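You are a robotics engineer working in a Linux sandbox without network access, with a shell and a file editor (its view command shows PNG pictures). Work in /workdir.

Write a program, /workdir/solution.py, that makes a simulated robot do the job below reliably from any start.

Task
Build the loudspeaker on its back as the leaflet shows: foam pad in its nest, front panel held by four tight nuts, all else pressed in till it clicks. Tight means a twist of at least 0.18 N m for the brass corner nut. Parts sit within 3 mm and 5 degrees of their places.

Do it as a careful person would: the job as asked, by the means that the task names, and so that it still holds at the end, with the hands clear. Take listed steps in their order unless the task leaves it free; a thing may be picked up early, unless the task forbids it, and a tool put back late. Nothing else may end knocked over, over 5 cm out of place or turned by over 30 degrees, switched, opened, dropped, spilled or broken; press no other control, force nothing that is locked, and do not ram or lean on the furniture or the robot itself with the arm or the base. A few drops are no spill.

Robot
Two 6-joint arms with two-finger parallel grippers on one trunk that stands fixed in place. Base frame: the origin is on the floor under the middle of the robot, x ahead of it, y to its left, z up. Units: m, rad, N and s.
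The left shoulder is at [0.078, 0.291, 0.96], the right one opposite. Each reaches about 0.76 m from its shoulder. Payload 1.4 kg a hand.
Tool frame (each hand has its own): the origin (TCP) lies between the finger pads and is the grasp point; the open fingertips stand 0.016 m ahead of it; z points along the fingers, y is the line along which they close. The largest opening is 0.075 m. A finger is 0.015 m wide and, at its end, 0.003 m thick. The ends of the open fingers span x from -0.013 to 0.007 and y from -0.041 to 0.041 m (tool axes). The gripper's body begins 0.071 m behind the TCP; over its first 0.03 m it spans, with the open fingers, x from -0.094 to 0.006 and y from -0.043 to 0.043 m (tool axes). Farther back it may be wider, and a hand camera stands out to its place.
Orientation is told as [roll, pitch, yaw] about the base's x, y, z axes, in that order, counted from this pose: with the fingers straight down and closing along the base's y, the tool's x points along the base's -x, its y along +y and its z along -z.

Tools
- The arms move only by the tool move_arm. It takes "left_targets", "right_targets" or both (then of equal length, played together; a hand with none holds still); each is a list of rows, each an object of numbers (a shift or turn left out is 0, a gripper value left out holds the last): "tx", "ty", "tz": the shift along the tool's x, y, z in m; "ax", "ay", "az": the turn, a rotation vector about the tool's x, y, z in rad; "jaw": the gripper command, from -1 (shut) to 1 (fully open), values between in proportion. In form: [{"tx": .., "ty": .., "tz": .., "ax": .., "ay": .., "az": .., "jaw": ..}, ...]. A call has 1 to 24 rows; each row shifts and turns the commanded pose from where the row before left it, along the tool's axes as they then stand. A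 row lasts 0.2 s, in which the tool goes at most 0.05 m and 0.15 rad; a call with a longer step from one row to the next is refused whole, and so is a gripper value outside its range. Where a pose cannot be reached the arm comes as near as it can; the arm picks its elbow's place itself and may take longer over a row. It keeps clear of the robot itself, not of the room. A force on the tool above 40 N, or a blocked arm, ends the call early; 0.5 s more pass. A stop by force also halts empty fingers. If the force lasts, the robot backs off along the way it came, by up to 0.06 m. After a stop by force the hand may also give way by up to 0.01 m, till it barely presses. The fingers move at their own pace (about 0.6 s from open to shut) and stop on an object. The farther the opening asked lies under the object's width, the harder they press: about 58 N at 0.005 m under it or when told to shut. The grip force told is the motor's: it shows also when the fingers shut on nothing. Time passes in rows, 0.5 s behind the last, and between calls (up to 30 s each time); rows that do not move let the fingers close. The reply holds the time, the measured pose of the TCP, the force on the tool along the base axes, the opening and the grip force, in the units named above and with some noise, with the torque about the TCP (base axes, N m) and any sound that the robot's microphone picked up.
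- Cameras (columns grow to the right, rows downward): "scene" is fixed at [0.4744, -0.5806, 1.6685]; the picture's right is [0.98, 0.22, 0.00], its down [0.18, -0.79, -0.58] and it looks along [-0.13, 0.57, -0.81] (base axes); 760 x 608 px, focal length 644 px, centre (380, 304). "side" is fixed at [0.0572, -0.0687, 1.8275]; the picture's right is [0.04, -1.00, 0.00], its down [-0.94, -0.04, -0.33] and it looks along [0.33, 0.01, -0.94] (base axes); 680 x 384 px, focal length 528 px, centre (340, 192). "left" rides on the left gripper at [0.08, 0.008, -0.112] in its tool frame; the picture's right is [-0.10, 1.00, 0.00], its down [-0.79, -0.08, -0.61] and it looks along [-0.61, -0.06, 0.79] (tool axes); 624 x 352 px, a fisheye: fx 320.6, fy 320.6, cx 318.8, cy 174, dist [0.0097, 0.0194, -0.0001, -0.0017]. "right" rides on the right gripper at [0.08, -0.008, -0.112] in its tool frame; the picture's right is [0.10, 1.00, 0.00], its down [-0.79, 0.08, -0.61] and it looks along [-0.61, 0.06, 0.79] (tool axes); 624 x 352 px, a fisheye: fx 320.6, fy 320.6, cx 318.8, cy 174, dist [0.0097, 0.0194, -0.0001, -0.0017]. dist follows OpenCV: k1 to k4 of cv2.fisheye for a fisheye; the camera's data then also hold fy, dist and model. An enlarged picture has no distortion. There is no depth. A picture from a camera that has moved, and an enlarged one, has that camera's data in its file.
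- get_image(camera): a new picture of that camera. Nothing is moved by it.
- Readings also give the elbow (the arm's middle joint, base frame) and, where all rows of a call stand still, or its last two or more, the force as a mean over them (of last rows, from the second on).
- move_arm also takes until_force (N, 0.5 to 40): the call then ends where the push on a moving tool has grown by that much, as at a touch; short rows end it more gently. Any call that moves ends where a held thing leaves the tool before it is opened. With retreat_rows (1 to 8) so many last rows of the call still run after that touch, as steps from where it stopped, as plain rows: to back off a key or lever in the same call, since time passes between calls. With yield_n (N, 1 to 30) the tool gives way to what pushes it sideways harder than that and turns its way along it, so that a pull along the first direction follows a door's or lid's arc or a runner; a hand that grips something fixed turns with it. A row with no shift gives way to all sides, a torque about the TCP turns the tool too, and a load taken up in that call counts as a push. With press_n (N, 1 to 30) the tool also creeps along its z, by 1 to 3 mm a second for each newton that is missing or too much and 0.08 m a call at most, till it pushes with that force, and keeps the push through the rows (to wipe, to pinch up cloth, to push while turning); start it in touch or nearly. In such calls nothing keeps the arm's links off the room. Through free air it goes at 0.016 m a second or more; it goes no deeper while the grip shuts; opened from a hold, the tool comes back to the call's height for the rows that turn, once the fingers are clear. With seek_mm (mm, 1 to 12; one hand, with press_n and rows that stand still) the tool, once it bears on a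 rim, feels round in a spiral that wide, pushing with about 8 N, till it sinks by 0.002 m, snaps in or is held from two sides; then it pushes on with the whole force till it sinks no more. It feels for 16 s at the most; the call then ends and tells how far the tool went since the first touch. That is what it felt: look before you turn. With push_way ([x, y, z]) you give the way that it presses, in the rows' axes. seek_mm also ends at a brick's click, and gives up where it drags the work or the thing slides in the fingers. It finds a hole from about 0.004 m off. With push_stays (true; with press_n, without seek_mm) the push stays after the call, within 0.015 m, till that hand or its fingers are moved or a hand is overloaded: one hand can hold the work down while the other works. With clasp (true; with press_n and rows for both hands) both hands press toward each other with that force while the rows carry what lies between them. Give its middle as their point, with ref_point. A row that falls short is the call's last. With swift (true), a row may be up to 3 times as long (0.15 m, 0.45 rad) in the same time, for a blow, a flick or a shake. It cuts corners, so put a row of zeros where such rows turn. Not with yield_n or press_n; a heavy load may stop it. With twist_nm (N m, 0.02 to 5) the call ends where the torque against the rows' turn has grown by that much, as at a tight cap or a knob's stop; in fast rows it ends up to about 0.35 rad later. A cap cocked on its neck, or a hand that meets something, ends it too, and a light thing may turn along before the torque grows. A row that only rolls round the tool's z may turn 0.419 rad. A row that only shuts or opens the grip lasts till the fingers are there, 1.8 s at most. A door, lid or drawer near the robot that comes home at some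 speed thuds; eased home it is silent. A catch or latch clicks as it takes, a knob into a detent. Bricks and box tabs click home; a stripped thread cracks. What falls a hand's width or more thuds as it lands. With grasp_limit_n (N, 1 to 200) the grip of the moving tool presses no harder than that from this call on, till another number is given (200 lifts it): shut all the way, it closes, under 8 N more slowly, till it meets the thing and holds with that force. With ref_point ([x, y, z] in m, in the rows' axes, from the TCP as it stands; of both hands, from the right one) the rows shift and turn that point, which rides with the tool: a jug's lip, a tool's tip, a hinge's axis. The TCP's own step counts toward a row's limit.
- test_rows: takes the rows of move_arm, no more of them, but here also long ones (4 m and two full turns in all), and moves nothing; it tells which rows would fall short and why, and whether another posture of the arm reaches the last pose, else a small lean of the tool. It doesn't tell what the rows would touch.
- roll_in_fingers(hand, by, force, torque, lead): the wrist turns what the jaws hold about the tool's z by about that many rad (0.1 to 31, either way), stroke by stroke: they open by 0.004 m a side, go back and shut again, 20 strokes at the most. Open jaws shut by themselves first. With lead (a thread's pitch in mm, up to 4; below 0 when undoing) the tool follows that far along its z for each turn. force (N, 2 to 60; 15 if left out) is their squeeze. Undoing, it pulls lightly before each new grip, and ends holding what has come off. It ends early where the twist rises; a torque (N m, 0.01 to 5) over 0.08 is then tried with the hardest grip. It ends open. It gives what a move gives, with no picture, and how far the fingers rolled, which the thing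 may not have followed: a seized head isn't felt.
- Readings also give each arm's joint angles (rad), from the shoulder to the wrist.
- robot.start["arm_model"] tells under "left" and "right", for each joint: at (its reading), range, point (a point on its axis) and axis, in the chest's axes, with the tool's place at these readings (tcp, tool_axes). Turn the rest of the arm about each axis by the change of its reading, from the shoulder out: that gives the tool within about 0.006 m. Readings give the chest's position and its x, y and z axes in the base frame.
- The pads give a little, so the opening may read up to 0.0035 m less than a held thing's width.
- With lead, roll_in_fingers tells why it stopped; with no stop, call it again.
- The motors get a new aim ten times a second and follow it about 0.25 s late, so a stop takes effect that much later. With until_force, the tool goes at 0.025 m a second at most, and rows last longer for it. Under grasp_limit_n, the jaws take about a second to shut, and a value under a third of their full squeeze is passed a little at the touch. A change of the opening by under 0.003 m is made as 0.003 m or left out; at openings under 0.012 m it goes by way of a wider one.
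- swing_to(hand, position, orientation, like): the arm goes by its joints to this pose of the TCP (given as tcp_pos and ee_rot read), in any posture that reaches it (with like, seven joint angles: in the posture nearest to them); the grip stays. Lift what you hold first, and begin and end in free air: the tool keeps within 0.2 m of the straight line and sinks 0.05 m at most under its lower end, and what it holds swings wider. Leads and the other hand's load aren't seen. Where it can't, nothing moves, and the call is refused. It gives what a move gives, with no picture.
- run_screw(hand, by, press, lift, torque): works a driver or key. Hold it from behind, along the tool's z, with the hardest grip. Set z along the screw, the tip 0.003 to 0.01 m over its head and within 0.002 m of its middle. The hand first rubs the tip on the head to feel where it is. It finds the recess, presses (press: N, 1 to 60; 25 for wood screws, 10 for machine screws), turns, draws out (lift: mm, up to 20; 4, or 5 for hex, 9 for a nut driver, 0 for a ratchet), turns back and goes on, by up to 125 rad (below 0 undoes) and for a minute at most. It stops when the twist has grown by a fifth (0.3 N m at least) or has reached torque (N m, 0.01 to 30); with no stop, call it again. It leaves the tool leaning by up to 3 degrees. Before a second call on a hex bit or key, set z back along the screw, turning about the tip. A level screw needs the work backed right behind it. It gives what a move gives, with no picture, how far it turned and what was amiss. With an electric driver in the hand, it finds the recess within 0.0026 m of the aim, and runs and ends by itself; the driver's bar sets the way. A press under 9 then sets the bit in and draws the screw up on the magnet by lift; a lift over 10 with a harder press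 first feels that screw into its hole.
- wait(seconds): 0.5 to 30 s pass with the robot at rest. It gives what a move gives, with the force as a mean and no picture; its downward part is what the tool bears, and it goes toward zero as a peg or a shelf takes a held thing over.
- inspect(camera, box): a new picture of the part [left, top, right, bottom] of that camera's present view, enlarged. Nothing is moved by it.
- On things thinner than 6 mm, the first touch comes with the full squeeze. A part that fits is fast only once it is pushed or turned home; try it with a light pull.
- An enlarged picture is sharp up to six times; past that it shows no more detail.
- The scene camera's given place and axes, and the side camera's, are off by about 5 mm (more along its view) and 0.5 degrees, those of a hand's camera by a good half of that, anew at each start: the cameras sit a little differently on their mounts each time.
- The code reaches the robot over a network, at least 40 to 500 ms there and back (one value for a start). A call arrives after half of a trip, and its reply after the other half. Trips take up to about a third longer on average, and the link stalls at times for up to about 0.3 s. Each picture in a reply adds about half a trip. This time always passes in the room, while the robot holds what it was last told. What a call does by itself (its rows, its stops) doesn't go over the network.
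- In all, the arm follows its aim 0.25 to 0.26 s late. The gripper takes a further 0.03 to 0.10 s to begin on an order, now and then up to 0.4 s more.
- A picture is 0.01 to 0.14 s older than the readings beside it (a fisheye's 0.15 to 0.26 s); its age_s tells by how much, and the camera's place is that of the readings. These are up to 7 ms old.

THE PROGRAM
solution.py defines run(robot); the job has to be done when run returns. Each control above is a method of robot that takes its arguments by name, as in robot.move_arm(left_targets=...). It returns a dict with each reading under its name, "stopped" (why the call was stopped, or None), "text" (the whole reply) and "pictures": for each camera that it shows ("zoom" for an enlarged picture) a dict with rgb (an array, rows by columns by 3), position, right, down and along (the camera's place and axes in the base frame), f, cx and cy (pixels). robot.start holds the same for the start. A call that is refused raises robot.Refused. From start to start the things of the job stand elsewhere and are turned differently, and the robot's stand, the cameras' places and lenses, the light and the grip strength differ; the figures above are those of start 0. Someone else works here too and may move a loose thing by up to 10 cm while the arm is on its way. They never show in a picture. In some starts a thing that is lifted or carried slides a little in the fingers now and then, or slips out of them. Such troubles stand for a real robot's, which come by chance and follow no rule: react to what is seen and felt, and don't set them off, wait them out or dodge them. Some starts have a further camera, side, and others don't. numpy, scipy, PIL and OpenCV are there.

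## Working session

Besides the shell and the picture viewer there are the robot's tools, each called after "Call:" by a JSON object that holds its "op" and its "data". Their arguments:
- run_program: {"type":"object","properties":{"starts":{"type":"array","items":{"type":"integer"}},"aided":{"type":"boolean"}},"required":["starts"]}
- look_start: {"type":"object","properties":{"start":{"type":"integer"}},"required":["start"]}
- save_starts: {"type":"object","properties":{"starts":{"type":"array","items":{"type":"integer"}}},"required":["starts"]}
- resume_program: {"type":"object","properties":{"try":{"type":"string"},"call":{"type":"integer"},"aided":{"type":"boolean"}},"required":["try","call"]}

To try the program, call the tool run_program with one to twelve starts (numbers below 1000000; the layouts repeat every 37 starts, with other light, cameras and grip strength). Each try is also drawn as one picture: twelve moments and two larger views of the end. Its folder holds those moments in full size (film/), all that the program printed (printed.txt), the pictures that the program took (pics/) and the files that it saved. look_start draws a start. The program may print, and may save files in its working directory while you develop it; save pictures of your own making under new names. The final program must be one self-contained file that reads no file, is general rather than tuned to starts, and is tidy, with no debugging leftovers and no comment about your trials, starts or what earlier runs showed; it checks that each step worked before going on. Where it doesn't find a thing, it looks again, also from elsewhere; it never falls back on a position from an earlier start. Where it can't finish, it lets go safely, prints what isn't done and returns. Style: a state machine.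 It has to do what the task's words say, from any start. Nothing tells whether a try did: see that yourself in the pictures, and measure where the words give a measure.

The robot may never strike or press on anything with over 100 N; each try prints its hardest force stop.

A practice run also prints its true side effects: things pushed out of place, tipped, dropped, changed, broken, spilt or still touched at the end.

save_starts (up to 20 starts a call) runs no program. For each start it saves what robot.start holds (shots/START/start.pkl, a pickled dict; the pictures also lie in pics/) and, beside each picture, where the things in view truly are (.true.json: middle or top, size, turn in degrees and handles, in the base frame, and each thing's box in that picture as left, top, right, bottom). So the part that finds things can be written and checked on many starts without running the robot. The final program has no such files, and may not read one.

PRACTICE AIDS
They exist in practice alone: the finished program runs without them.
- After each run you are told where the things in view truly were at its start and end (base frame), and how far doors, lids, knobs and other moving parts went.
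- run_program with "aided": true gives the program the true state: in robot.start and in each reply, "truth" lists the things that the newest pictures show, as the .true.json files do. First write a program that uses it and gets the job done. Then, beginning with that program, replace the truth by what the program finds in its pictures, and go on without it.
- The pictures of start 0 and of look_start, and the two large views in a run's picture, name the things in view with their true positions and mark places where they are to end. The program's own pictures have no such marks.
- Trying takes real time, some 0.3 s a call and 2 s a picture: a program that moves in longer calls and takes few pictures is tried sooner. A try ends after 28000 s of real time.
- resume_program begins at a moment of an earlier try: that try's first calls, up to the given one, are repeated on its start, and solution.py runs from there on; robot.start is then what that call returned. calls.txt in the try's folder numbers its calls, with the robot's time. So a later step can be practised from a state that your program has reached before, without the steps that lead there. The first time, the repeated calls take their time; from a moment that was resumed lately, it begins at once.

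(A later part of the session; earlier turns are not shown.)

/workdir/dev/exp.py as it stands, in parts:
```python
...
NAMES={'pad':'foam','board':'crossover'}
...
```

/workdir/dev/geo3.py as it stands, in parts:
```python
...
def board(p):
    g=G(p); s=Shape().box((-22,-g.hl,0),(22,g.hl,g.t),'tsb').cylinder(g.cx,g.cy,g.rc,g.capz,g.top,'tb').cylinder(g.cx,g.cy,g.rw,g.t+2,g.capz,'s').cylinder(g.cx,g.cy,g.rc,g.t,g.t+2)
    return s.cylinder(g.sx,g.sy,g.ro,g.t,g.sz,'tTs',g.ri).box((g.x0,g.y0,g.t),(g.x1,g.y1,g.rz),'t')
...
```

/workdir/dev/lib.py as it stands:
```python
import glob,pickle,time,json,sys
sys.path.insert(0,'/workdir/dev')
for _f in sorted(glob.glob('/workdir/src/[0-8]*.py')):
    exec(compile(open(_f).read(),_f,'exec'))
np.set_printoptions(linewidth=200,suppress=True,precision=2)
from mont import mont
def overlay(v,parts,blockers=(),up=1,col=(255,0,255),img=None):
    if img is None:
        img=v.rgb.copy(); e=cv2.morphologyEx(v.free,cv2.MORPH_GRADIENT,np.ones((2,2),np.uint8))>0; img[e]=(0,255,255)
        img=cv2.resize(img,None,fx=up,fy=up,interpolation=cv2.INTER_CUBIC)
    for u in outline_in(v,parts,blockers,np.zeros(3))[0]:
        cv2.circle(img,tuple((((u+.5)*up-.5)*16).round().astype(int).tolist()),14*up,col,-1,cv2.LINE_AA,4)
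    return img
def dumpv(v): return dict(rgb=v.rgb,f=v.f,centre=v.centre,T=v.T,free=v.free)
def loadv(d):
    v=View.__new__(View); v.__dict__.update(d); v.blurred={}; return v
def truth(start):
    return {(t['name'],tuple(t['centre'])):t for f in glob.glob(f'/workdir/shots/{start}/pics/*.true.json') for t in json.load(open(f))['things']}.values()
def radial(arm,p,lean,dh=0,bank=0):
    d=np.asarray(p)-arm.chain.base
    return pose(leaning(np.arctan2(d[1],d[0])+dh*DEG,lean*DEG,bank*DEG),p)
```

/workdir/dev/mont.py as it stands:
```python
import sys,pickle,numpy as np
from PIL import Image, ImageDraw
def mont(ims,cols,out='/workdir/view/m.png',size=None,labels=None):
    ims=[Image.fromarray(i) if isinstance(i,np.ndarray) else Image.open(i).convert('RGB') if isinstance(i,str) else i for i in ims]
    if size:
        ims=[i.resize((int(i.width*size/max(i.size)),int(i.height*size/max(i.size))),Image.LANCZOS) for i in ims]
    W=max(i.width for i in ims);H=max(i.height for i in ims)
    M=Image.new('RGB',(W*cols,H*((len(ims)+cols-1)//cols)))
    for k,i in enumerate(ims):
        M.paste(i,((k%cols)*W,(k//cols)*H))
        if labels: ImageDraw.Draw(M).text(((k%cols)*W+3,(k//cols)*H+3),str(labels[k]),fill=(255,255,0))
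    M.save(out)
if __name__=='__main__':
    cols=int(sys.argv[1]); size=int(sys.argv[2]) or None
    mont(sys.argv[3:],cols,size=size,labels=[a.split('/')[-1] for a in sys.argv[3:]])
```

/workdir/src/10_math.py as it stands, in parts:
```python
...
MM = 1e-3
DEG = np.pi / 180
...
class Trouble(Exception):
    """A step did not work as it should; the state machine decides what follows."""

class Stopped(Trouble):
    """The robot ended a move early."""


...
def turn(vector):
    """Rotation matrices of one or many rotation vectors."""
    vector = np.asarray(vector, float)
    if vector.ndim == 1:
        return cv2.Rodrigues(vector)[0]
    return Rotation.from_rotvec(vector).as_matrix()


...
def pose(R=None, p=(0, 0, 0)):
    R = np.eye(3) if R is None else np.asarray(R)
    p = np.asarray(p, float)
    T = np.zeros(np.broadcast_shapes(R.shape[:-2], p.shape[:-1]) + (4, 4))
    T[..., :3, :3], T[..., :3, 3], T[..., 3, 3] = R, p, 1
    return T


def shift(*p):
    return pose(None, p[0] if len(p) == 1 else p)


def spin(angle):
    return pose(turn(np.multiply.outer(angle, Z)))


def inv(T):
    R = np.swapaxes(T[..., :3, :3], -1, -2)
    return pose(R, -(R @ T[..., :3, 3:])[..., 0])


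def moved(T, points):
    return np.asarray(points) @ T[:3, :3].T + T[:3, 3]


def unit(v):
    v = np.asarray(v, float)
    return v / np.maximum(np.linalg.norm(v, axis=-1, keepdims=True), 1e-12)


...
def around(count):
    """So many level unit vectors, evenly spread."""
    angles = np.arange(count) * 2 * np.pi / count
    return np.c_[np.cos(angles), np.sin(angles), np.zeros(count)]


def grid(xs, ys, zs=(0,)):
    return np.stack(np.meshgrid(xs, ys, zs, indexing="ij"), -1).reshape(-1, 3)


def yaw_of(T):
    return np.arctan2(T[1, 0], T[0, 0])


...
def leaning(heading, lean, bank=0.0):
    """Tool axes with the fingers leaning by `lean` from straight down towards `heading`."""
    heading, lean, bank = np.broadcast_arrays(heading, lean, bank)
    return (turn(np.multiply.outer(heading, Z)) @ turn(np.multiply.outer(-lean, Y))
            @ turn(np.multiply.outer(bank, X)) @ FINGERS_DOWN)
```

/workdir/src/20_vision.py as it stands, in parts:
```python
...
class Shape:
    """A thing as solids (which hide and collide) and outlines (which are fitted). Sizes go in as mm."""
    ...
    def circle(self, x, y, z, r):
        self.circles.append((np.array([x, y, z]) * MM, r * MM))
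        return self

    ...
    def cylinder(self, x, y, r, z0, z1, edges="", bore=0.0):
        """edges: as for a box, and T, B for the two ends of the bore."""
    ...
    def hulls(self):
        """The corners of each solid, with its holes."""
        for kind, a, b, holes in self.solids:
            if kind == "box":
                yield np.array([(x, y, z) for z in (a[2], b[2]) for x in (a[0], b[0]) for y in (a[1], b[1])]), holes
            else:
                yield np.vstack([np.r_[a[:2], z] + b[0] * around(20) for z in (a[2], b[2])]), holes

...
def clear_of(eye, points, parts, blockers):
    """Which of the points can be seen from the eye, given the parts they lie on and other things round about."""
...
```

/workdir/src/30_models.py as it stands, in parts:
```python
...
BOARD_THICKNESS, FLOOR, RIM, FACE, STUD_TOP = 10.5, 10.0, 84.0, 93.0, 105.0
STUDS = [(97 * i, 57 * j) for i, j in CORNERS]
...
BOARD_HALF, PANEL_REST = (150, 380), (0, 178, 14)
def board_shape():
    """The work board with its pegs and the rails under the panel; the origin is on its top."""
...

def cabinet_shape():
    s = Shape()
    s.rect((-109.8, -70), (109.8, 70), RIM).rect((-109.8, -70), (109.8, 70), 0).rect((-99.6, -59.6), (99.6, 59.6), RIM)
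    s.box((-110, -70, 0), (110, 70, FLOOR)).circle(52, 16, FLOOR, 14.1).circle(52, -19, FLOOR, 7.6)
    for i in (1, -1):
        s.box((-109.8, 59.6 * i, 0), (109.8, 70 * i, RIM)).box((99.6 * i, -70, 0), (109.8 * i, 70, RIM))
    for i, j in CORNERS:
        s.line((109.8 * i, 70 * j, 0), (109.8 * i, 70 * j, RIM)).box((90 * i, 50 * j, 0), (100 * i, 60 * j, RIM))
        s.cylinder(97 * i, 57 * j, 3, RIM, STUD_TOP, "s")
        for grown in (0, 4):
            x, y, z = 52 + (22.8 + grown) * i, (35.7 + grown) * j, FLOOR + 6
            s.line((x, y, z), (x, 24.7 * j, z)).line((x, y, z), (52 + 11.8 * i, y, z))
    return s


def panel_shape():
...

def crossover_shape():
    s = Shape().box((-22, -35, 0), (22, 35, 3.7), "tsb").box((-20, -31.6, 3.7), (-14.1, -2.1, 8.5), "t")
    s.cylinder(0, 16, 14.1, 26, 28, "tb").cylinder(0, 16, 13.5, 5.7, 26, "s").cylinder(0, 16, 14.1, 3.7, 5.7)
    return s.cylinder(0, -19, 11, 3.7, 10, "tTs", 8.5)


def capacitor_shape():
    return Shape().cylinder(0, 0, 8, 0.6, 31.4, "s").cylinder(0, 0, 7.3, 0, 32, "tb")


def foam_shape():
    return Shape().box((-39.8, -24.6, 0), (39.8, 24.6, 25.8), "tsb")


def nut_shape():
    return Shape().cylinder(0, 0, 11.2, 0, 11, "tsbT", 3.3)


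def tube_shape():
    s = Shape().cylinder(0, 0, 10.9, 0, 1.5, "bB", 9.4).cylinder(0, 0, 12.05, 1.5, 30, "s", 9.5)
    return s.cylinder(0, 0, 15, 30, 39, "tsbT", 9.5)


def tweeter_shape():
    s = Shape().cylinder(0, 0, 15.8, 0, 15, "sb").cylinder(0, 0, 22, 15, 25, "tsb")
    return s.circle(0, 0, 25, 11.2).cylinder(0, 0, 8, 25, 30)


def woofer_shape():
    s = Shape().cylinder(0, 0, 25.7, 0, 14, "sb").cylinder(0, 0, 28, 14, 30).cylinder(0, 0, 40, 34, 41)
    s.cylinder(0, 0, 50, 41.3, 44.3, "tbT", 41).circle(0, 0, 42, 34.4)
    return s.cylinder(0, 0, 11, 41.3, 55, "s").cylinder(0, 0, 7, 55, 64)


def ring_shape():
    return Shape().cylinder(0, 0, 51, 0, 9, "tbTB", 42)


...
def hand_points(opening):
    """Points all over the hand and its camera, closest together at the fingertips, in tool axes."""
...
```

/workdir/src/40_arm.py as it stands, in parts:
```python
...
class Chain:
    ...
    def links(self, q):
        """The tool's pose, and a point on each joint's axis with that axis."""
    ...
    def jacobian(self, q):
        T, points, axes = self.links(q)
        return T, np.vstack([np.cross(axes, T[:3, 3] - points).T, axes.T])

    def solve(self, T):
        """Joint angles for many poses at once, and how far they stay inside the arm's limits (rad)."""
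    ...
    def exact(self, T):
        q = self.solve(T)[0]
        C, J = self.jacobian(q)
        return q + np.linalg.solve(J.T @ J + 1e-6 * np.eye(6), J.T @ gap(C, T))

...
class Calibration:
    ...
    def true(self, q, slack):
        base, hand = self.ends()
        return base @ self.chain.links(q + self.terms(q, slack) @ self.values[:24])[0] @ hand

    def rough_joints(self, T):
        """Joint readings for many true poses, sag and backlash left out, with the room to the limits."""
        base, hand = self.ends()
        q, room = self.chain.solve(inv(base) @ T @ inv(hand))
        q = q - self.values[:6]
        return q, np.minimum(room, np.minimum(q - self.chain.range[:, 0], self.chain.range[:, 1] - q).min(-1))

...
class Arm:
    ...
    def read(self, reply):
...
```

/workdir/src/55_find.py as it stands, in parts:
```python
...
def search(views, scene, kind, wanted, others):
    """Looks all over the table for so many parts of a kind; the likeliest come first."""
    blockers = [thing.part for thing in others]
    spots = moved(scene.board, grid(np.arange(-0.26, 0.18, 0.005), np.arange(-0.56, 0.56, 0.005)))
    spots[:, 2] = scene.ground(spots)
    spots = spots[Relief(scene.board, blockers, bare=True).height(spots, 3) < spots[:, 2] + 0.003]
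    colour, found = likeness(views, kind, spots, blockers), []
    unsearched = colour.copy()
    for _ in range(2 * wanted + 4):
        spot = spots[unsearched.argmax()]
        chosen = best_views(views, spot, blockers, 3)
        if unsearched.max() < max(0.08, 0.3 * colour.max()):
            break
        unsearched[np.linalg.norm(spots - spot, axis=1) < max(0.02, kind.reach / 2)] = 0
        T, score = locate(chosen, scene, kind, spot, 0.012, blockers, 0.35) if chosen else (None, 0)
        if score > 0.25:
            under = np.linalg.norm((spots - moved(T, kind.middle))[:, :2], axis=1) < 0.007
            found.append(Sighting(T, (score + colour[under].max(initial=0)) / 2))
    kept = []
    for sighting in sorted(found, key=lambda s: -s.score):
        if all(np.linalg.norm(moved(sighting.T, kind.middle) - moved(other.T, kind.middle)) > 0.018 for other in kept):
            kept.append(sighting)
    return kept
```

```bash
cd /workdir && python3 - <<'EOF'
p='src/30_models.py'; s=open(p).read()
s=s.replace('''    return Shape().box((-39.8, -24.6, 0), (39.8, 24.6, 25.8), "tsb")''','''    return Shape().box((-40.2, -25, 2), (40.2, 25, 24.2), "tsb").box((-37, -22, 0), (37, 22, 26))''')
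s=s.replace('''    s = Shape().cylinder(0, 0, 15.8, 0, 15, "sb").cylinder(0, 0, 22, 15, 25, "tsb")
    return s.circle(0, 0, 25, 11.2).cylinder(0, 0, 8, 25, 30)''','''    s = Shape().cylinder(0, 0, 15, 0, 16, "sb").cylinder(0, 0, 22, 16, 24.2, "tsb")
    return s.circle(0, 0, 25.4, 11).cylinder(0, 0, 7, 24.2, 31)''')
open(p,'w').write(s)
EOF
cat > src/50_scene.py <<'EOF'


# ---------------------------------------------------------------- what stands where, and how to hold it

Grasps = namedtuple("Grasps", "G width cost")
Press = namedtuple("Press", "point opening")
PAD_POINTS = [(-1, 6), (-1, 10), (2, 12), (-4, 12)]
FINGERTIP = np.array([6.5, 0, 16]) * MM


def pinches(points, headings, leans, banks, width, cost=0.0, lowest=None):
    """Tool poses that put a point of the pads on a point of the part; `lowest` bounds the fingertips from below."""
    rows = np.array([(*p, h, lean, bank, *pad) for p in points for h in headings for lean in leans for bank in banks
                     for pad in PAD_POINTS], float)
    R = leaning(*(rows[:, 3:6].T * DEG))
    pad = np.c_[rows[:, 6], np.zeros(len(rows)), rows[:, 7]]
    p = rows[:, :3] - np.einsum("nij,nj->ni", R, pad)
    cost = cost + 0.06 * (rows[:, 7] - 6) + (rows[:, 5] / 14) ** 2
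    keep = np.ones(len(rows), bool)
    if lowest is not None:
        tips = np.array([(x, y * (width / 2 + 3), z) for x, z in ((-6.5, 14), (6.5, 16)) for y in (1, -1)])
        keep = (p[:, 2:] + R[:, 2] @ tips.T).min(1) >= lowest
    return Grasps(pose(R, p * MM)[keep], np.full(keep.sum(), width * MM), cost[keep])


def joined(*grasps):
    return Grasps(*(np.concatenate(column) for column in zip(*grasps)))


class Kind:
    """A sort of part. Lengths go in as mm.

    turns: it looks the same after 1/turns of a turn about its axis (0: after any turn)
    entry: how far above its seat it first meets it;  short: how far above its seat it is let go
    lying: the tilt of its axis when it lies on its side;  press: where and how fingertips can press it home
    """

    def __init__(self, name, shape, turns, grasps=None, entry=0.0, short=0.0, lying=0.0, weight=0.0, grip=200.0,
                 clicks=True, press=None):
        self.name, self.shape, self.turns, self.grasps = name, shape, turns, grasps
        self.entry, self.short, self.lying = entry * MM, short * MM, lying * DEG
        self.weight, self.grip, self.clicks = weight, grip, clicks
        self.press = press and Press(np.array(press[0]) * MM, press[1] * MM)
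        self.corners = shape.corners()
        self.middle = np.array([0, 0, self.corners[:, 2].max() / 2])
        self.reach = np.linalg.norm(self.corners[:, :2], axis=1).max()
        self.size = np.linalg.norm(self.corners - self.middle, axis=1).max()
        self.skin = np.vstack([self.corners] + [grid(*np.linspace(a[:2], b[:2], 9).T, a[2:])
                                                for solid, a, b, _ in shape.solids if solid == "box"])

    def spins(self):
        count = self.turns or 24
        return spin(np.arange(count) * 2 * np.pi / count)


def make_kinds():
    leans, banks, any_lean = range(-20, 51, 5), (-10, 0, 10), range(-135, 136, 5)

    def on_axis(heights, width, leans=leans, **options):
        return pinches([(0, 0, z) for z in heights], (0,), leans, (0,), width, **options)

    web = np.degrees(np.arctan2(44, 73))
    panel = joined(
        pinches([(30, 0, 5)], (90, -90), leans, banks, 46.5, lowest=-7),
        pinches([(-36, 56.5, 5), (-36, -56.5, 5)], (0, 180), leans, banks, 27, 0.8, lowest=-7),
        pinches([(-94.5, 0, 5)], (90, -90), leans, banks, 31, 3.0, lowest=-7),
        *(pinches([(13.6, 29.9 * j, 5)], (web * j + 90, web * j - 90), leans, banks, 30, 0.4, lowest=-7) for j in (1, -1)))
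    crossover = pinches([(0, 16, 21)], range(0, 360, 10), leans, (0,), 28, lowest=11)
    foam = pinches([(x, 0, 17) for x in (-12, 0, 12)], (0, 180), leans, banks, 50, lowest=8)
    tube = joined(on_axis((10, 16), 24, any_lean), on_axis((34,), 30, any_lean))
    ring = pinches([(0, 46.5 * j, z) for j in (1, -1) for z in (6.5, 8)], (0,), leans, banks, 9, lowest=2)
    return {kind.name: kind for kind in (
        Kind("cabinet", cabinet_shape(), 1),
        Kind("crossover", crossover_shape(), 1, crossover, entry=6, weight=0.8, press=((0, 9, 28), 0)),
        Kind("capacitor", capacitor_shape(), 0, on_axis((10, 16, 21, 26), 16, any_lean), entry=6.3, lying=90,
             press=((0, 0, 32), 0)),
        Kind("foam", foam_shape(), 2, foam, entry=7, grip=6, clicks=False, press=((0, 0, 26), 25)),
        Kind("panel", panel_shape(), 1, panel, entry=STUD_TOP - RIM, weight=2.5, clicks=False, press=((25, 0, 9), 40)),
        Kind("nut", nut_shape(), 0, on_axis((7, 9), 22.5, lowest=2), entry=STUD_TOP - FACE, short=6, weight=0.3, grip=30,
             clicks=False),
        Kind("tube", tube_shape(), 0, tube, entry=30, short=12, lying=84.3, grip=30, press=((0, 0, 39), 21.5)),
        Kind("tweeter", tweeter_shape(), 0, on_axis((21, 23), 44, lowest=17), entry=15, weight=1.0, press=((0, 0, 25), 32)),
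        Kind("woofer", woofer_shape(), 0, on_axis((51, 54), 22, lowest=45.5), entry=41.3, weight=4.5, press=((0, 0, 65), 0)),
        Kind("ring", ring_shape(), 0, ring, entry=1, press=((46.5, 0, 9), 0)))}


# The leaflet's steps in their order: a kind of part and its seat in the cabinet (mm).
LEAFLET = ([("crossover", (52, 0, FLOOR)), ("capacitor", (52, -19, 13.7)), ("foam", (-45, 0, FLOOR)), ("panel", (0, 0, RIM))]
           + [("nut", (*STUDS[i], FACE)) for i in (2, 0, 3, 1)] + [("tube", (37, y, 63)) for y in (-44, 44)]
           + [("tweeter", (70, 0, 78)), ("woofer", (-36, 0, 51.7)), ("ring", (-36, 0, 96))])


class Thing:
    """A part on the table. `seated`: it has gone into the cabinet; `up`: the evidence that its top end is truly its top."""

    def __init__(self, kind, T, seated=False):
        self.kind, self.T, self.seated, self.up = kind, T, seated, 0.0

    @property
    def part(self):
        return self.kind.shape, self.T

    @property
    def middle(self):
        return moved(self.T, self.kind.middle)

    def flip(self):
        self.T, self.up = self.T @ shift(self.kind.middle) @ pose(turn(X * np.pi)) @ shift(-self.kind.middle), -self.up


class Relief:
    """The heights of everything on the table, to tell how clear of it a hand is."""
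    ORIGIN, SIZE, MARGINS = np.array([-0.05, -0.8]), (1000, 1600), (0, 2, 4, 7, 12, 18)

    def __init__(self, board, parts, surroundings=True):
        top = board[2, 3]
        self.ground = np.full(self.SIZE, top - BOARD_THICKNESS * MM, np.float32)
        self.stamp(self.ground, Shape().box((*BOARD_HALF, -10), (-BOARD_HALF[0], -BOARD_HALF[1], 0)), board)
        heights = np.full(self.SIZE, top - 0.1, np.float32)
        for shape, T in parts + [(leaflet_shape(), board), (trunk_shape(), np.eye(4))] * surroundings:
            self.stamp(heights, shape, T)
        self.layers = [heights]
        for inner, outer in zip(self.MARGINS, self.MARGINS[1:]):
            disc = cv2.getStructuringElement(cv2.MORPH_ELLIPSE, (2 * (outer - inner) + 1,) * 2)
            self.layers.append(cv2.dilate(self.layers[-1], disc))

    def cells(self, points):
        return np.clip(((points[..., :2] - self.ORIGIN) / MM + 0.5).astype(int), 0, np.array(self.SIZE) - 1)

    def stamp(self, heights, shape, T):
        for corners, holes in shape.hulls():
            corners = moved(T, corners)
            cells = self.cells(corners)
            low, high = cells.min(0), cells.max(0) + 1
            mask = np.zeros(high - low, np.uint8)
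            cv2.fillConvexPoly(mask, cv2.convexHull((cells - low)[:, ::-1].astype(np.int32)), 1)
            for x, y, r in holes if abs(T[2, 2]) > 0.99 else ():
                centre = self.cells(moved(T, [x, y, 0])) - low
                cv2.circle(mask, (int(centre[1]), int(centre[0])), int(r / MM), 0, -1)
            patch = heights[low[0]:high[0], low[1]:high[1]]
            patch[mask > 0] = np.maximum(patch[mask > 0], corners[:, 2].max())

    def height(self, points, layer=0):
        i, j = np.moveaxis(self.cells(np.asarray(points)), -1, 0)
        return np.maximum(self.ground[i, j], self.layers[layer][i, j])

    def clearance(self, poses, points):
        """For each pose: how far the points stay from the things, and how far above the table or board."""
        world = points @ np.swapaxes(poses[:, :3, :3], 1, 2) + poses[:, None, :3, 3]
        cells, z = self.cells(world), world[..., 2]
        index = cells[..., 0] * self.SIZE[1] + cells[..., 1]
        clear = np.full(z.shape, -1.0)
        for margin, layer in zip(self.MARGINS, self.layers):
            clear = np.maximum(clear, np.minimum(z - layer.ravel()[index], (margin + 0.5) * MM))
        return clear.min(1), (z - self.ground.ravel()[index]).min(1)


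class Scene:
    def __init__(self, kinds, board):
        self.kinds, self.board, self.board_shape = kinds, board, board_shape()
        self.cabinet = Thing(kinds["cabinet"], board, seated=True)
        self.panel = Thing(kinds["panel"], board @ shift(np.array(PANEL_REST) * MM))
        self.things = [self.cabinet, self.panel]

    def loose(self, name):
        return [thing for thing in self.things if thing.kind.name == name and not thing.seated]

    @property
    def assembly(self):
        return [thing for thing in self.things if thing.seated]

    def move_assembly(self, T):
        """Sets the cabinet, with all that is in it, level on the board at about T."""
        move = shift(T[0, 3], T[1, 3], self.board[2, 3]) @ spin(yaw_of(T)) @ inv(self.cabinet.T)
        for thing in self.assembly:
            thing.T = move @ thing.T

    def parts(self, *without):
        return [thing.part for thing in self.things if thing not in without] + [(self.board_shape, self.board)]

    def relief(self, *without):
        return Relief(self.board, self.parts(*without))

    def ground(self, points, kind=None):
        """The height of the surface that a part would rest on at each point."""
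        surfaces = [(self.board, BOARD_HALF, 0)]
        if kind is self.panel.kind:
            surfaces += [(self.board, BOARD_HALF, PANEL_REST[2]), (self.cabinet.T, (110, 70), RIM)]
        elif kind is not self.cabinet.kind:
            surfaces += [(self.cabinet.T, (110, 70), FLOOR), (self.panel.T, (110, 70), FACE - RIM)]
        height = np.full(np.shape(points)[:-1], self.board[2, 3] - BOARD_THICKNESS * MM)
        for T, half, top in surfaces:
            over = (np.abs(moved(inv(T), points)[..., :2]) < np.array(half) * MM).all(-1)
            height = np.where(over, np.maximum(height, T[2, 3] + top * MM), height)
        return height

    def dropped(self, kind, T, tilted=False):
        """The part lowered till it rests on the ground under its middle or, if tilted, under any corner."""
        corners = moved(T, kind.corners)
        return shift(0, 0, (self.ground(corners if tilted else moved(T, kind.middle), kind) - corners[:, 2]).max()) @ T
EOF
python3 - <<'EOF'
p='/workdir/src/30_models.py'; s=open(p).read()
s=s.replace('''def cabinet_shape():''','''def leaflet_shape():
    """What the hands keep off behind the board, where the leaflet leans back."""
    s = Shape()
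    for x in range(153, 400, 15):
        s.box((x, -900, 0), (600, 900, np.clip(1.9 * (x - 140), 95, 275)))
    return s


def trunk_shape():
    s = Shape().box((-50, -460, 845), (150, 460, 885))
    for y in (-300, 300):
        s.cylinder(60, y, 65, 885, 1050)
    return s


def cabinet_shape():''')
open(p,'w').write(s)
EOF
cat > src/60_plan.py <<'EOF'


# ---------------------------------------------------------------- planning

SPARE_OPENINGS = (0.022, 0.011)
REGRASP_COST, PICK_LIFT, HOVER = 4.0, 0.035, 0.012
Stand = namedtuple("Stand", "T opening")
Move = namedtuple("Move", "cost arm G width pick place")
Stroke = namedtuple("Stroke", "arm lean bank first last")


def awkwardness(arm, relief, poses, opening, lift, floor=0.0015):
    """What it costs to have the hand at each pose: infinite where it cannot be, or cannot come straight down."""
    cost = np.full(len(poses), np.inf)
    allowed = poses[:, 2, 2] < -0.45
    for T in arm.barred:
        allowed &= ((np.linalg.norm((poses - T)[:, :3, 3], axis=1) > 0.05)
                    | (np.linalg.norm((poses - T)[:, :3, :3], axis=(1, 2)) > 0.5))
    index = np.flatnonzero(allowed)
    if len(index):
        room = np.minimum(*(arm.calibration.rough_joints(shift(0, 0, up) @ poses[index])[1] for up in (0, lift)))
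        index, room = index[room > 0.04], room[room > 0.04]
    if len(index):
        clear, above = relief.clearance(poses[index], hand_points(opening))
        lean = np.arccos(np.minimum(-poses[index, 2, 2], 1))
        cost[index] = np.where((clear > 0.0018) & (above > floor),
                               (0.005 / np.maximum(clear, 1e-4)) ** 2 + 0.1 / room + (lean / 0.6) ** 2, np.inf)
    return cost


def stands(arm, relief, kind, grasps, T, lift):
    """For each grasp of a part at T: the least cost, with the hand's pose and opening at that cost."""
    poses = T @ kind.spins()[None] @ grasps.G[:, None]
    cost, opening = np.full(poses.shape[:2], np.inf), np.zeros(poses.shape[:2])
    skew = np.abs(poses[..., 2, 1])
    for width in np.unique(grasps.width):
        for extra, spare in enumerate(SPARE_OPENINGS):
            rows = (grasps.width == width)[:, None] & (skew < 0.4) & (cost > 1.5)
            wide = min(width + spare, MAX_OPENING)
            now = awkwardness(arm, relief, poses[rows], wide, lift) + 0.6 * extra + (skew[rows] / 0.3) ** 2
            opening[rows] = np.where(now < cost[rows], wide, opening[rows])
            cost[rows] = np.minimum(now, cost[rows])
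    best = np.arange(len(cost)), cost.argmin(1)
    return cost[best], poses[best], opening[best]


def lifted(arm, q, rise):
    """The joints with the hand higher: straight up as far as the arm reaches, then by the shoulder alone."""
    T = arm.chain.links(q)[0]
    rises = np.linspace(rise, 0, 9)
    straight = rises[np.argmax(np.r_[arm.chain.solve(shift(np.outer(rises[:-1], Z)) @ T)[1] > 0.02, True])]
    q = arm.chain.exact(shift(0, 0, straight) @ T) if straight else q.copy()
    q[LIFT] += (rise - straight) / arm.chain.jacobian(q)[1][2, LIFT]
    return q


def route(arm, relief, goal, points):
    """Three legs of joint aims that lead to the goal: up, across and down, as low as is safe."""
    ends = arm.q, goal
    heights = [arm.calibration.true(q, STILL)[2, 3] for q in ends]
    for level in np.arange(min(heights), 1.14, 0.015):
        rises = [max(level - z, 0) for z in heights]
        tops = [lifted(arm, q, rise) for q, rise in zip(ends, rises)]
        line = np.linspace(*tops, 3 + int(np.abs(tops[1] - tops[0]).max() / 0.04))
        poses = np.array([arm.calibration.true(q, STILL) for q in line]) @ arm.grip_frame
        clear, above = relief.clearance(poses, points)
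        far = np.linalg.norm(poses[-1, :3, 3] - poses[0, :3, 3]) + 0.1 * np.abs(tops[1] - tops[0]).max()
        if clear.min() > np.clip(0.25 * far, 0.004, 0.018) and above.min() > np.clip(0.5 * far, 0.004, 0.045):
            up, down = ([lifted(arm, q, rise * part) for part in (0, 0.25, 0.5, 0.75, 1)] if rise else []
                        for q, rise in zip(ends, rises))
            return up[1:], [tops[1]], down[-2::-1]
    raise Trouble("no free way for the hand")


def viewpoint(scene, arms, point, far=1.0, facing=None):
    """An arm and a pose from which its camera shows a point well; with `facing`, from about that side."""
    R = leaning(*(grid(range(0, 360, 15), range(-10, 46, 9))[:, :2].T * DEG))
    poses = np.vstack([pose(R, point - R @ np.array(place) * far * MM)
                       for place in ((0, 0, 55), (15, 0, 80), (30, 0, 115), (30, 0, 160))])
    relief, blockers, options = scene.relief(), [scene.cabinet.part, scene.panel.part, (trunk_shape(), np.eye(4))], []
    for arm in arms:
        eyes = poses[:, :3, :3] @ arm.eye + poses[:, :3, 3]
        towards = unit(eyes - point)
        cost = (awkwardness(arm, relief, poses, MAX_OPENING, 0, 0.025) + 25 * np.linalg.norm(eyes - point, axis=1)
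                + np.linalg.norm(arm.chain.base - point) + (-4 * towards[:, 2] if facing is None else -9 * towards @ facing))
        index = np.flatnonzero(np.isfinite(cost))
        index = index[relief.clearance(poses[index], hand_points(MAX_OPENING))[0] > 0.012]
        for i in index[np.argsort(cost[index])][:150]:
            hidden = 1 - clear_of(eyes[i], point + 0.018 * around(6), [], blockers).mean()
            options.append((cost[i] + 12 * hidden, arm, poses[i]))
    if not options:
        raise Trouble("no place to look from")
    return min(options, key=lambda option: option[0])[1:]


def resting(kind, spot, heading=None):
    """The pose of a part that stands on the spot, or lies there with its top end towards the heading."""
    if heading is None:
        return shift(spot)
    T = spin(heading) @ pose(turn(Y * kind.lying)) @ shift(-kind.middle)
    return shift(spot - Z * moved(T, kind.corners)[:, 2].min()) @ T


def free_spots(scene, relief, arms, room):
    """Level places with room to set a part down, a few handy ones for each arm and for both."""
    spots = moved(scene.board, grid(range(-130, 131, 10), range(-360, 361, 10)) * MM)
    rings = np.vstack([r * around(12) for r in np.arange(0, 0.075, 0.008)])
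    level = np.abs(relief.height(spots[:, None] + rings, 1) - spots[:, 2:]) < 0.002
    free = np.where(level, 0.08, np.linalg.norm(rings, axis=1)).min(1)
    spots, free = spots[free > room], free[free > room]
    reach = np.array([np.linalg.norm((spots - arm.chain.base)[:, :2], axis=1) for arm in arms])
    chosen = []
    for worth in [free - 0.4 * np.abs(r - 0.33) for r in reach for _ in range(2)] + [0.5 * free - reach.max(0)] * 3:
        for other in chosen:
            worth = np.where(np.linalg.norm(spots - other, axis=1) < 0.04, -np.inf, worth)
        if len(worth) and np.isfinite(worth.max()):
            chosen.append(spots[worth.argmax()])
    return chosen


def plan_move(scene, arms, thing, seat):
    """The first move of the cheapest way to bring a part to its seat, and whether that move ends there.

    The part is set down in between if need be. Without a seat it is only put out of the way.
    """
    kind, relief = thing.kind, scene.relief(thing)

    def table(T, up=PICK_LIFT, relief=relief):
        return [stands(arm, relief, kind, kind.grasps, T, up) for arm in arms]

    def best(a, b):
        options = []
        for arm, here, there in zip(arms, a, b):
            cost = here[0] + there[0] + kind.grasps.cost
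            g = cost.argmin()
            options.append(Move(cost[g], arm, kind.grasps.G[g], kind.grasps.width[g],
                                Stand(here[1][g], here[2][g]), Stand(there[1][g], there[2][g])))
        return min(options, key=lambda move: move.cost)

    start, total, first, final = table(thing.T, relief=scene.relief()), np.inf, None, True
    if seat is not None:
        goal = table(shift(0, 0, kind.short) @ seat, kind.entry - kind.short + HOVER)
        first = best(start, goal)
        total = first.cost
    if total > 3 * REGRASP_COST:
        spots = free_spots(scene, scene.relief(), arms, kind.reach + 0.008)
        stops = [table(resting(kind, spot)) for spot in spots]
        onward = [REGRASP_COST + (0 if seat is None else best(stop, goal).cost) for stop in stops]
        for attempt in range(3):
            for stop, rest in zip(stops, onward):
                move = best(start, stop)
                if move.cost + rest < total:
                    total, first, final = move.cost + rest, move, False
            if total < (5 + 2 * attempt) * REGRASP_COST or attempt == 2:
                break
            headings = list(np.arange(8) * 45 * DEG) if kind.lying and attempt else []
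            between = [table(resting(kind, spot, heading)) for spot in spots for heading in [None] + headings]
            onward = [min((best(stop, later).cost + rest + REGRASP_COST for later, rest in zip(stops, onward)), default=np.inf)
                      for stop in between]
            stops = between
    if not np.isfinite(total):
        raise NoWay(f"no way to take the {kind.name} to its place")
    return first, final


def plan_press(scene, arms, thing):
    """An arm and the pose in which its fingertips stand on a part to press it home."""
    kind = thing.kind
    R = leaning(*(grid(range(0, 360, 10), range(0, 51, 5))[:, :2].T * DEG))
    points = moved(thing.T, kind.spins()[::3, :3, :3] @ kind.press.point)
    poses, relief = np.vstack([pose(R, point - R @ FINGERTIP) for point in points]), scene.relief(thing)
    costs = [awkwardness(arm, relief, poses, kind.press.opening, 0.02) for arm in arms]
    arm, cost = min(zip(arms, costs), key=lambda option: option[1].min())
    if not np.isfinite(cost.min()):
        raise Trouble(f"no way to press the {kind.name}")
    return arm, poses[cost.argmin()]


NUT_OPENING = 0.05


def on_nut(stroke, base, heading):
    """The hand's pose at a nut whose underside has its middle at `base`."""
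    R = leaning(heading, stroke.lean, stroke.bank)
    pad = np.array([np.interp(stroke.lean, (0, 0.7), (0, 1.5)), 0, 11]) * MM
    tips = FINGERTIP - pad + np.outer((1, -1), Y) * 0.014
    return pose(R, base + Z * (0.003 - (R[..., 2, :] @ tips.T).min()) - R @ pad)


def plan_stroke(scene, arms, nut):
    """The arm, the slant of the hand and the range of headings that turn a nut farthest at one go."""
    relief, options = scene.relief(nut), []
    for arm in arms:
        towards = nut.T[:3, 3] - arm.chain.base
        headings = np.arctan2(towards[1], towards[0]) + np.arange(150, -151, -5) * DEG
        for lean, bank, _ in grid(range(0, 46, 5), (0, -10, 10)):
            stroke = Stroke(arm, lean * DEG, bank * DEG, 0, 0)
            poses = on_nut(stroke, nut.T[:3, 3], headings)
            fine = np.isfinite(awkwardness(arm, relief, poses, NUT_OPENING, 0.015, 0))
            fine &= arm.calibration.rough_joints(poses)[1] > 0.1
            bounds = np.flatnonzero(np.diff(np.r_[0, fine, 0])).reshape(-1, 2)
            for first, end in bounds:
                span = min(headings[first] - headings[end - 1], 210 * DEG)
                middle = (headings[first] + headings[end - 1]) / 2
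                options.append((span * (1 - lean / 130 - abs(bank) / 30),
                                stroke._replace(first=middle + span / 2, last=middle - span / 2)))
    worth, stroke = max(options, key=lambda option: option[0], default=(0, None))
    if worth < 10 * DEG:
        raise Trouble("no way to turn the nut")
    return stroke
EOF
python3 - <<'EOF'
p='/workdir/src/10_math.py'; s=open(p).read()
s=s.replace('''class Stopped(Trouble):''','''class Lost(Trouble):
    """A part is not where it was thought to be."""


class NoWay(Trouble):
    """No hand can take a part to its place."""


class Stopped(Trouble):''')
open(p,'w').write(s)
p='/workdir/src/55_find.py'; s=open(p).read()
s=s.replace("spots[:, 2] = scene.ground(spots)","spots[:, 2] = scene.ground(spots, kind)").replace("bare=True","surroundings=False").replace("np.arange(-0.26, 0.18, 0.005)","np.arange(-0.26, 0.148, 0.005)")
s=s.replace("range(2 * wanted + 4)","range(3 * wanted + 3)")
open(p,'w').write(s)
EOF
cat > dev/t4.py <<'EOF'
from lib import *
from exp import NAMES,hl
K=make_kinds()
class Fake:
    def __init__(s,st): s.start=st
for s in map(int,sys.argv[1:]):
    st=pickle.load(open(f'/workdir/shots/{s}/start.pkl','rb')); arms=[Arm(Fake(st),x) for x in('left','right')]; tr=list(truth(s))
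    c=[t for t in tr if 'cabinet' in t['name']][0]['centre']; W=shift(c[0],c[1],.7705); S=Scene(K,W)
    for t in tr:
        n=t['name'].split()[-1]; n=NAMES.get(n,n)
        if n in K and n not in('cabinet','panel') and 'work' not in t['name']:
            k=K[n]; T=shift(t['centre'])@spin((t['yaw']+90)*DEG)@pose(turn(Y*t['tilt']*DEG))@shift(-k.middle); S.things.append(Thing(k,T))
    out=[]; t0=time.time()
    for n,seat in LEAFLET:
        seat=W@shift(np.array(seat)*MM); L=S.loose(n)
        if not L: out.append(n[:3]+' none'); continue
        t=L[0]; txt=''
        try:
            viewpoint(S,arms,t.middle)
            for i in range(5):
                m,fin=plan_move(S,arms,t,seat); txt+=m.arm.side[0]+'%.0f'%m.cost; t.T=m.place.T@inv(m.G)
                if fin: break
        except Trouble as e: txt+='!!'+str(e)[:8]
        t.T=seat; t.seated=True
        try:
            if n=='nut': k=plan_stroke(S,arms,t); txt+='[%s %.0f/%.0f %.0f]'%(k.arm.side[0],k.lean/DEG,k.bank/DEG,(k.first-k.last)/DEG)
            else: plan_press(S,arms,t)
        except Trouble as e: txt+='!P'
        out.append(n[:3]+' '+txt)
    print(s,np.round(c[:2],2),*out,'%.0fs'%(time.time()-t0),flush=True)
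EOF
cd dev; export OMP_NUM_THREADS=1 OPENBLAS_NUM_THREADS=1; (python3 t4.py 0 1 2 3 4 5 6 7 8 9 > /tmp/a.txt 2>&1 & python3 t4.py 10 11 12 13 14 15 16 17 18 19 > /tmp/b.txt 2>&1; wait); cat /tmp/a.txt /tmp/b.txt
```

```text
0 [0.48 0.04] cro l4 cap l6 foa l3 pan l2 nut r1[l 0/0 210] nut l3[l 45/0 130] nut r2[l 0/0 210] nut r4[r 45/0 100] tub r5 tub !!no way t twe r11 woo r2 rin r2 9s
1 [ 0.48 -0.01] cro l10 cap l2l7 foa l3 pan l2 nut r2[r 0/0 210] nut l3[l 40/0 110] nut r2[l 0/0 210] nut r3[r 45/0 120] tub r1r4 tub r5 twe r9 woo r2 rin r2 17s
2 [0.48 0.04] cro l3 cap l7l2 foa l3 pan l2 nut r1[l 0/0 210] nut l4[l 45/0 130] nut r2[l 0/0 210] nut r4[r 45/0 100] tub r7 tub r1r4 twe l7 woo r2 rin r2 11s
3 [ 0.38 -0.01] cro l3 cap l1l6 foa l3 pan l2 nut l2[l 0/0 210] nut l2[l 10/0 210] nut r2[l 0/0 210] nut r2[r 10/0 210] tub r5 tub r4 twe r3 woo r2 rin r2 14s
4 [0.33 0.04] cro l2 cap !!no way t foa l3 pan l2 nut l6[l 0/0 210] nut l2[l 0/0 210] nut r2[l 0/0 210] nut r2[r 5/0 210] tub l1l4 tub r5 twe r3 woo r2 rin r2 21s
5 [0.43 0.04] cro l3 cap l5l2 foa l3 pan l2 nut r1[l 0/0 210] nut l2[l 20/0 150] nut r2[l 0/0 210] nut r3[r 40/0 130] tub l4 tub r5 twe r8 woo r2 rin r2 6s
6 [ 0.48 -0.01] cro l5 cap !!no way t foa l3 pan l2 nut r1[r 0/0 210] nut l3[l 40/0 110] nut r2[l 0/0 210] nut r3[r 45/0 120] tub r5 tub r8 twe r9 woo r2 rin r2 12s
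7 [ 0.43 -0.11] cro !!no way t cap r5r1 foa l3 pan l2 nut r1[r 0/0 210] nut r2[r 35/0 140] nut r1[l 0/0 210] nut r2[r 10/0 210] tub r1r4 tub r4 twe r3 woo r1 rin r2 13s
8 [0.43 0.09] cro l2 cap l1l7 foa l3 pan l2 nut l1[l 0/0 210] nut l2[l 10/0 200] nut l2[l 0/0 210] nut l3[l 40/0 140] tub r1l4 tub l4 twe r11 woo r2 rin r2 21s
9 [0.48 0.04] cro l4 cap l1l6 foa l3 pan l2 nut r1[l 0/0 210] nut l3[l 45/0 130] nut r2[l 0/0 210] nut r4[r 45/0 100] tub r7 tub r2l4 twe r11 woo r2 rin r2 20s
10 [ 0.48 -0.06] cro l9 cap l5r2 foa l3 pan l2 nut r1[r 0/0 210] nut r4[l 45/0 100] nut r1[l 0/0 210] nut r3[r 40/0 130] tub r2 tub r2r5 twe r6 woo r2 rin r2 11s
11 [0.53 0.04] cro l1l5 cap l2l7 foa l4 pan l2 nut r2[r 5/0 210] nut l4[l 45/0 90] nut r3[l 0/0 210] nut r5[r 45/0 60] tub r5 tub r6 twe r1l11 woo r3 rin r2 11s
12 [0.53 0.04] cro l1l5 cap l1l6 foa l4 pan l2 nut r2[r 5/0 210] nut l4[l 45/0 90] nut r3[l 0/0 210] nut r5[r 45/0 60] tub r5 tub r6 twe r1l11 woo r3 rin r2 11s
13 [ 0.43 -0.01] cro l2 cap l1l6 foa l3 pan l2 nut l2[r 0/0 210] nut l3[l 35/0 140] nut r1[l 0/0 210] nut r2[r 30/0 140] tub r2r5 tub r1r4 twe r6 woo r2 rin r2 26s
14 [0.38 0.04] cro l7 cap l2l6 foa l3 pan l2 nut r1[l 0/0 210] nut l2[l 5/0 210] nut r2[l 0/0 210] nut r2[r 25/0 160] tub r5 tub l2l4 twe r4 woo r2 rin r2 21s
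15 [ 0.38 -0.01] cro !!no way t cap l1l6 foa l3 pan l2 nut r1[l 0/0 210] nut l2[l 10/0 210] nut r1[l 0/0 210] nut r2[r 10/0 210] tub r5 tub r2r4 twe r3 woo r2 rin r2 22s
16 [0.43 0.04] cro l2 cap l6 foa l3 pan l2 nut r1[l 0/0 210] nut l2[l 20/0 150] nut r2[l 0/0 210] nut r3[r 40/0 130] tub r1r4 tub r8 twe r8 woo r2 rin r2 11s
17 [ 0.48 -0.01] cro l5 cap l9l3 foa l3 pan l2 nut r2[r 0/0 210] nut l3[l 40/0 110] nut r2[l 0/0 210] nut r3[r 45/0 120] tub r5 tub r7 twe r9 woo r2 rin r2 6s
18 [ 0.43 -0.01] cro l2 cap l1l5l2 foa l3 pan l2 nut r1[r 0/0 210] nut l3[l 35/0 140] nut r1[l 0/0 210] nut r2[r 30/0 140] tub r5 tub r6 twe r5 woo r2 rin r2 18s
19 [ 0.38 -0.11] cro l5 cap l2l6 foa l3 pan l2 nut r1[r 0/0 210] nut r2[r 10/0 210] nut r1[l 0/0 210] nut r1[r 0/0 210] tub r6 tub r11 twe r3 woo r1 rin r2 16s
```

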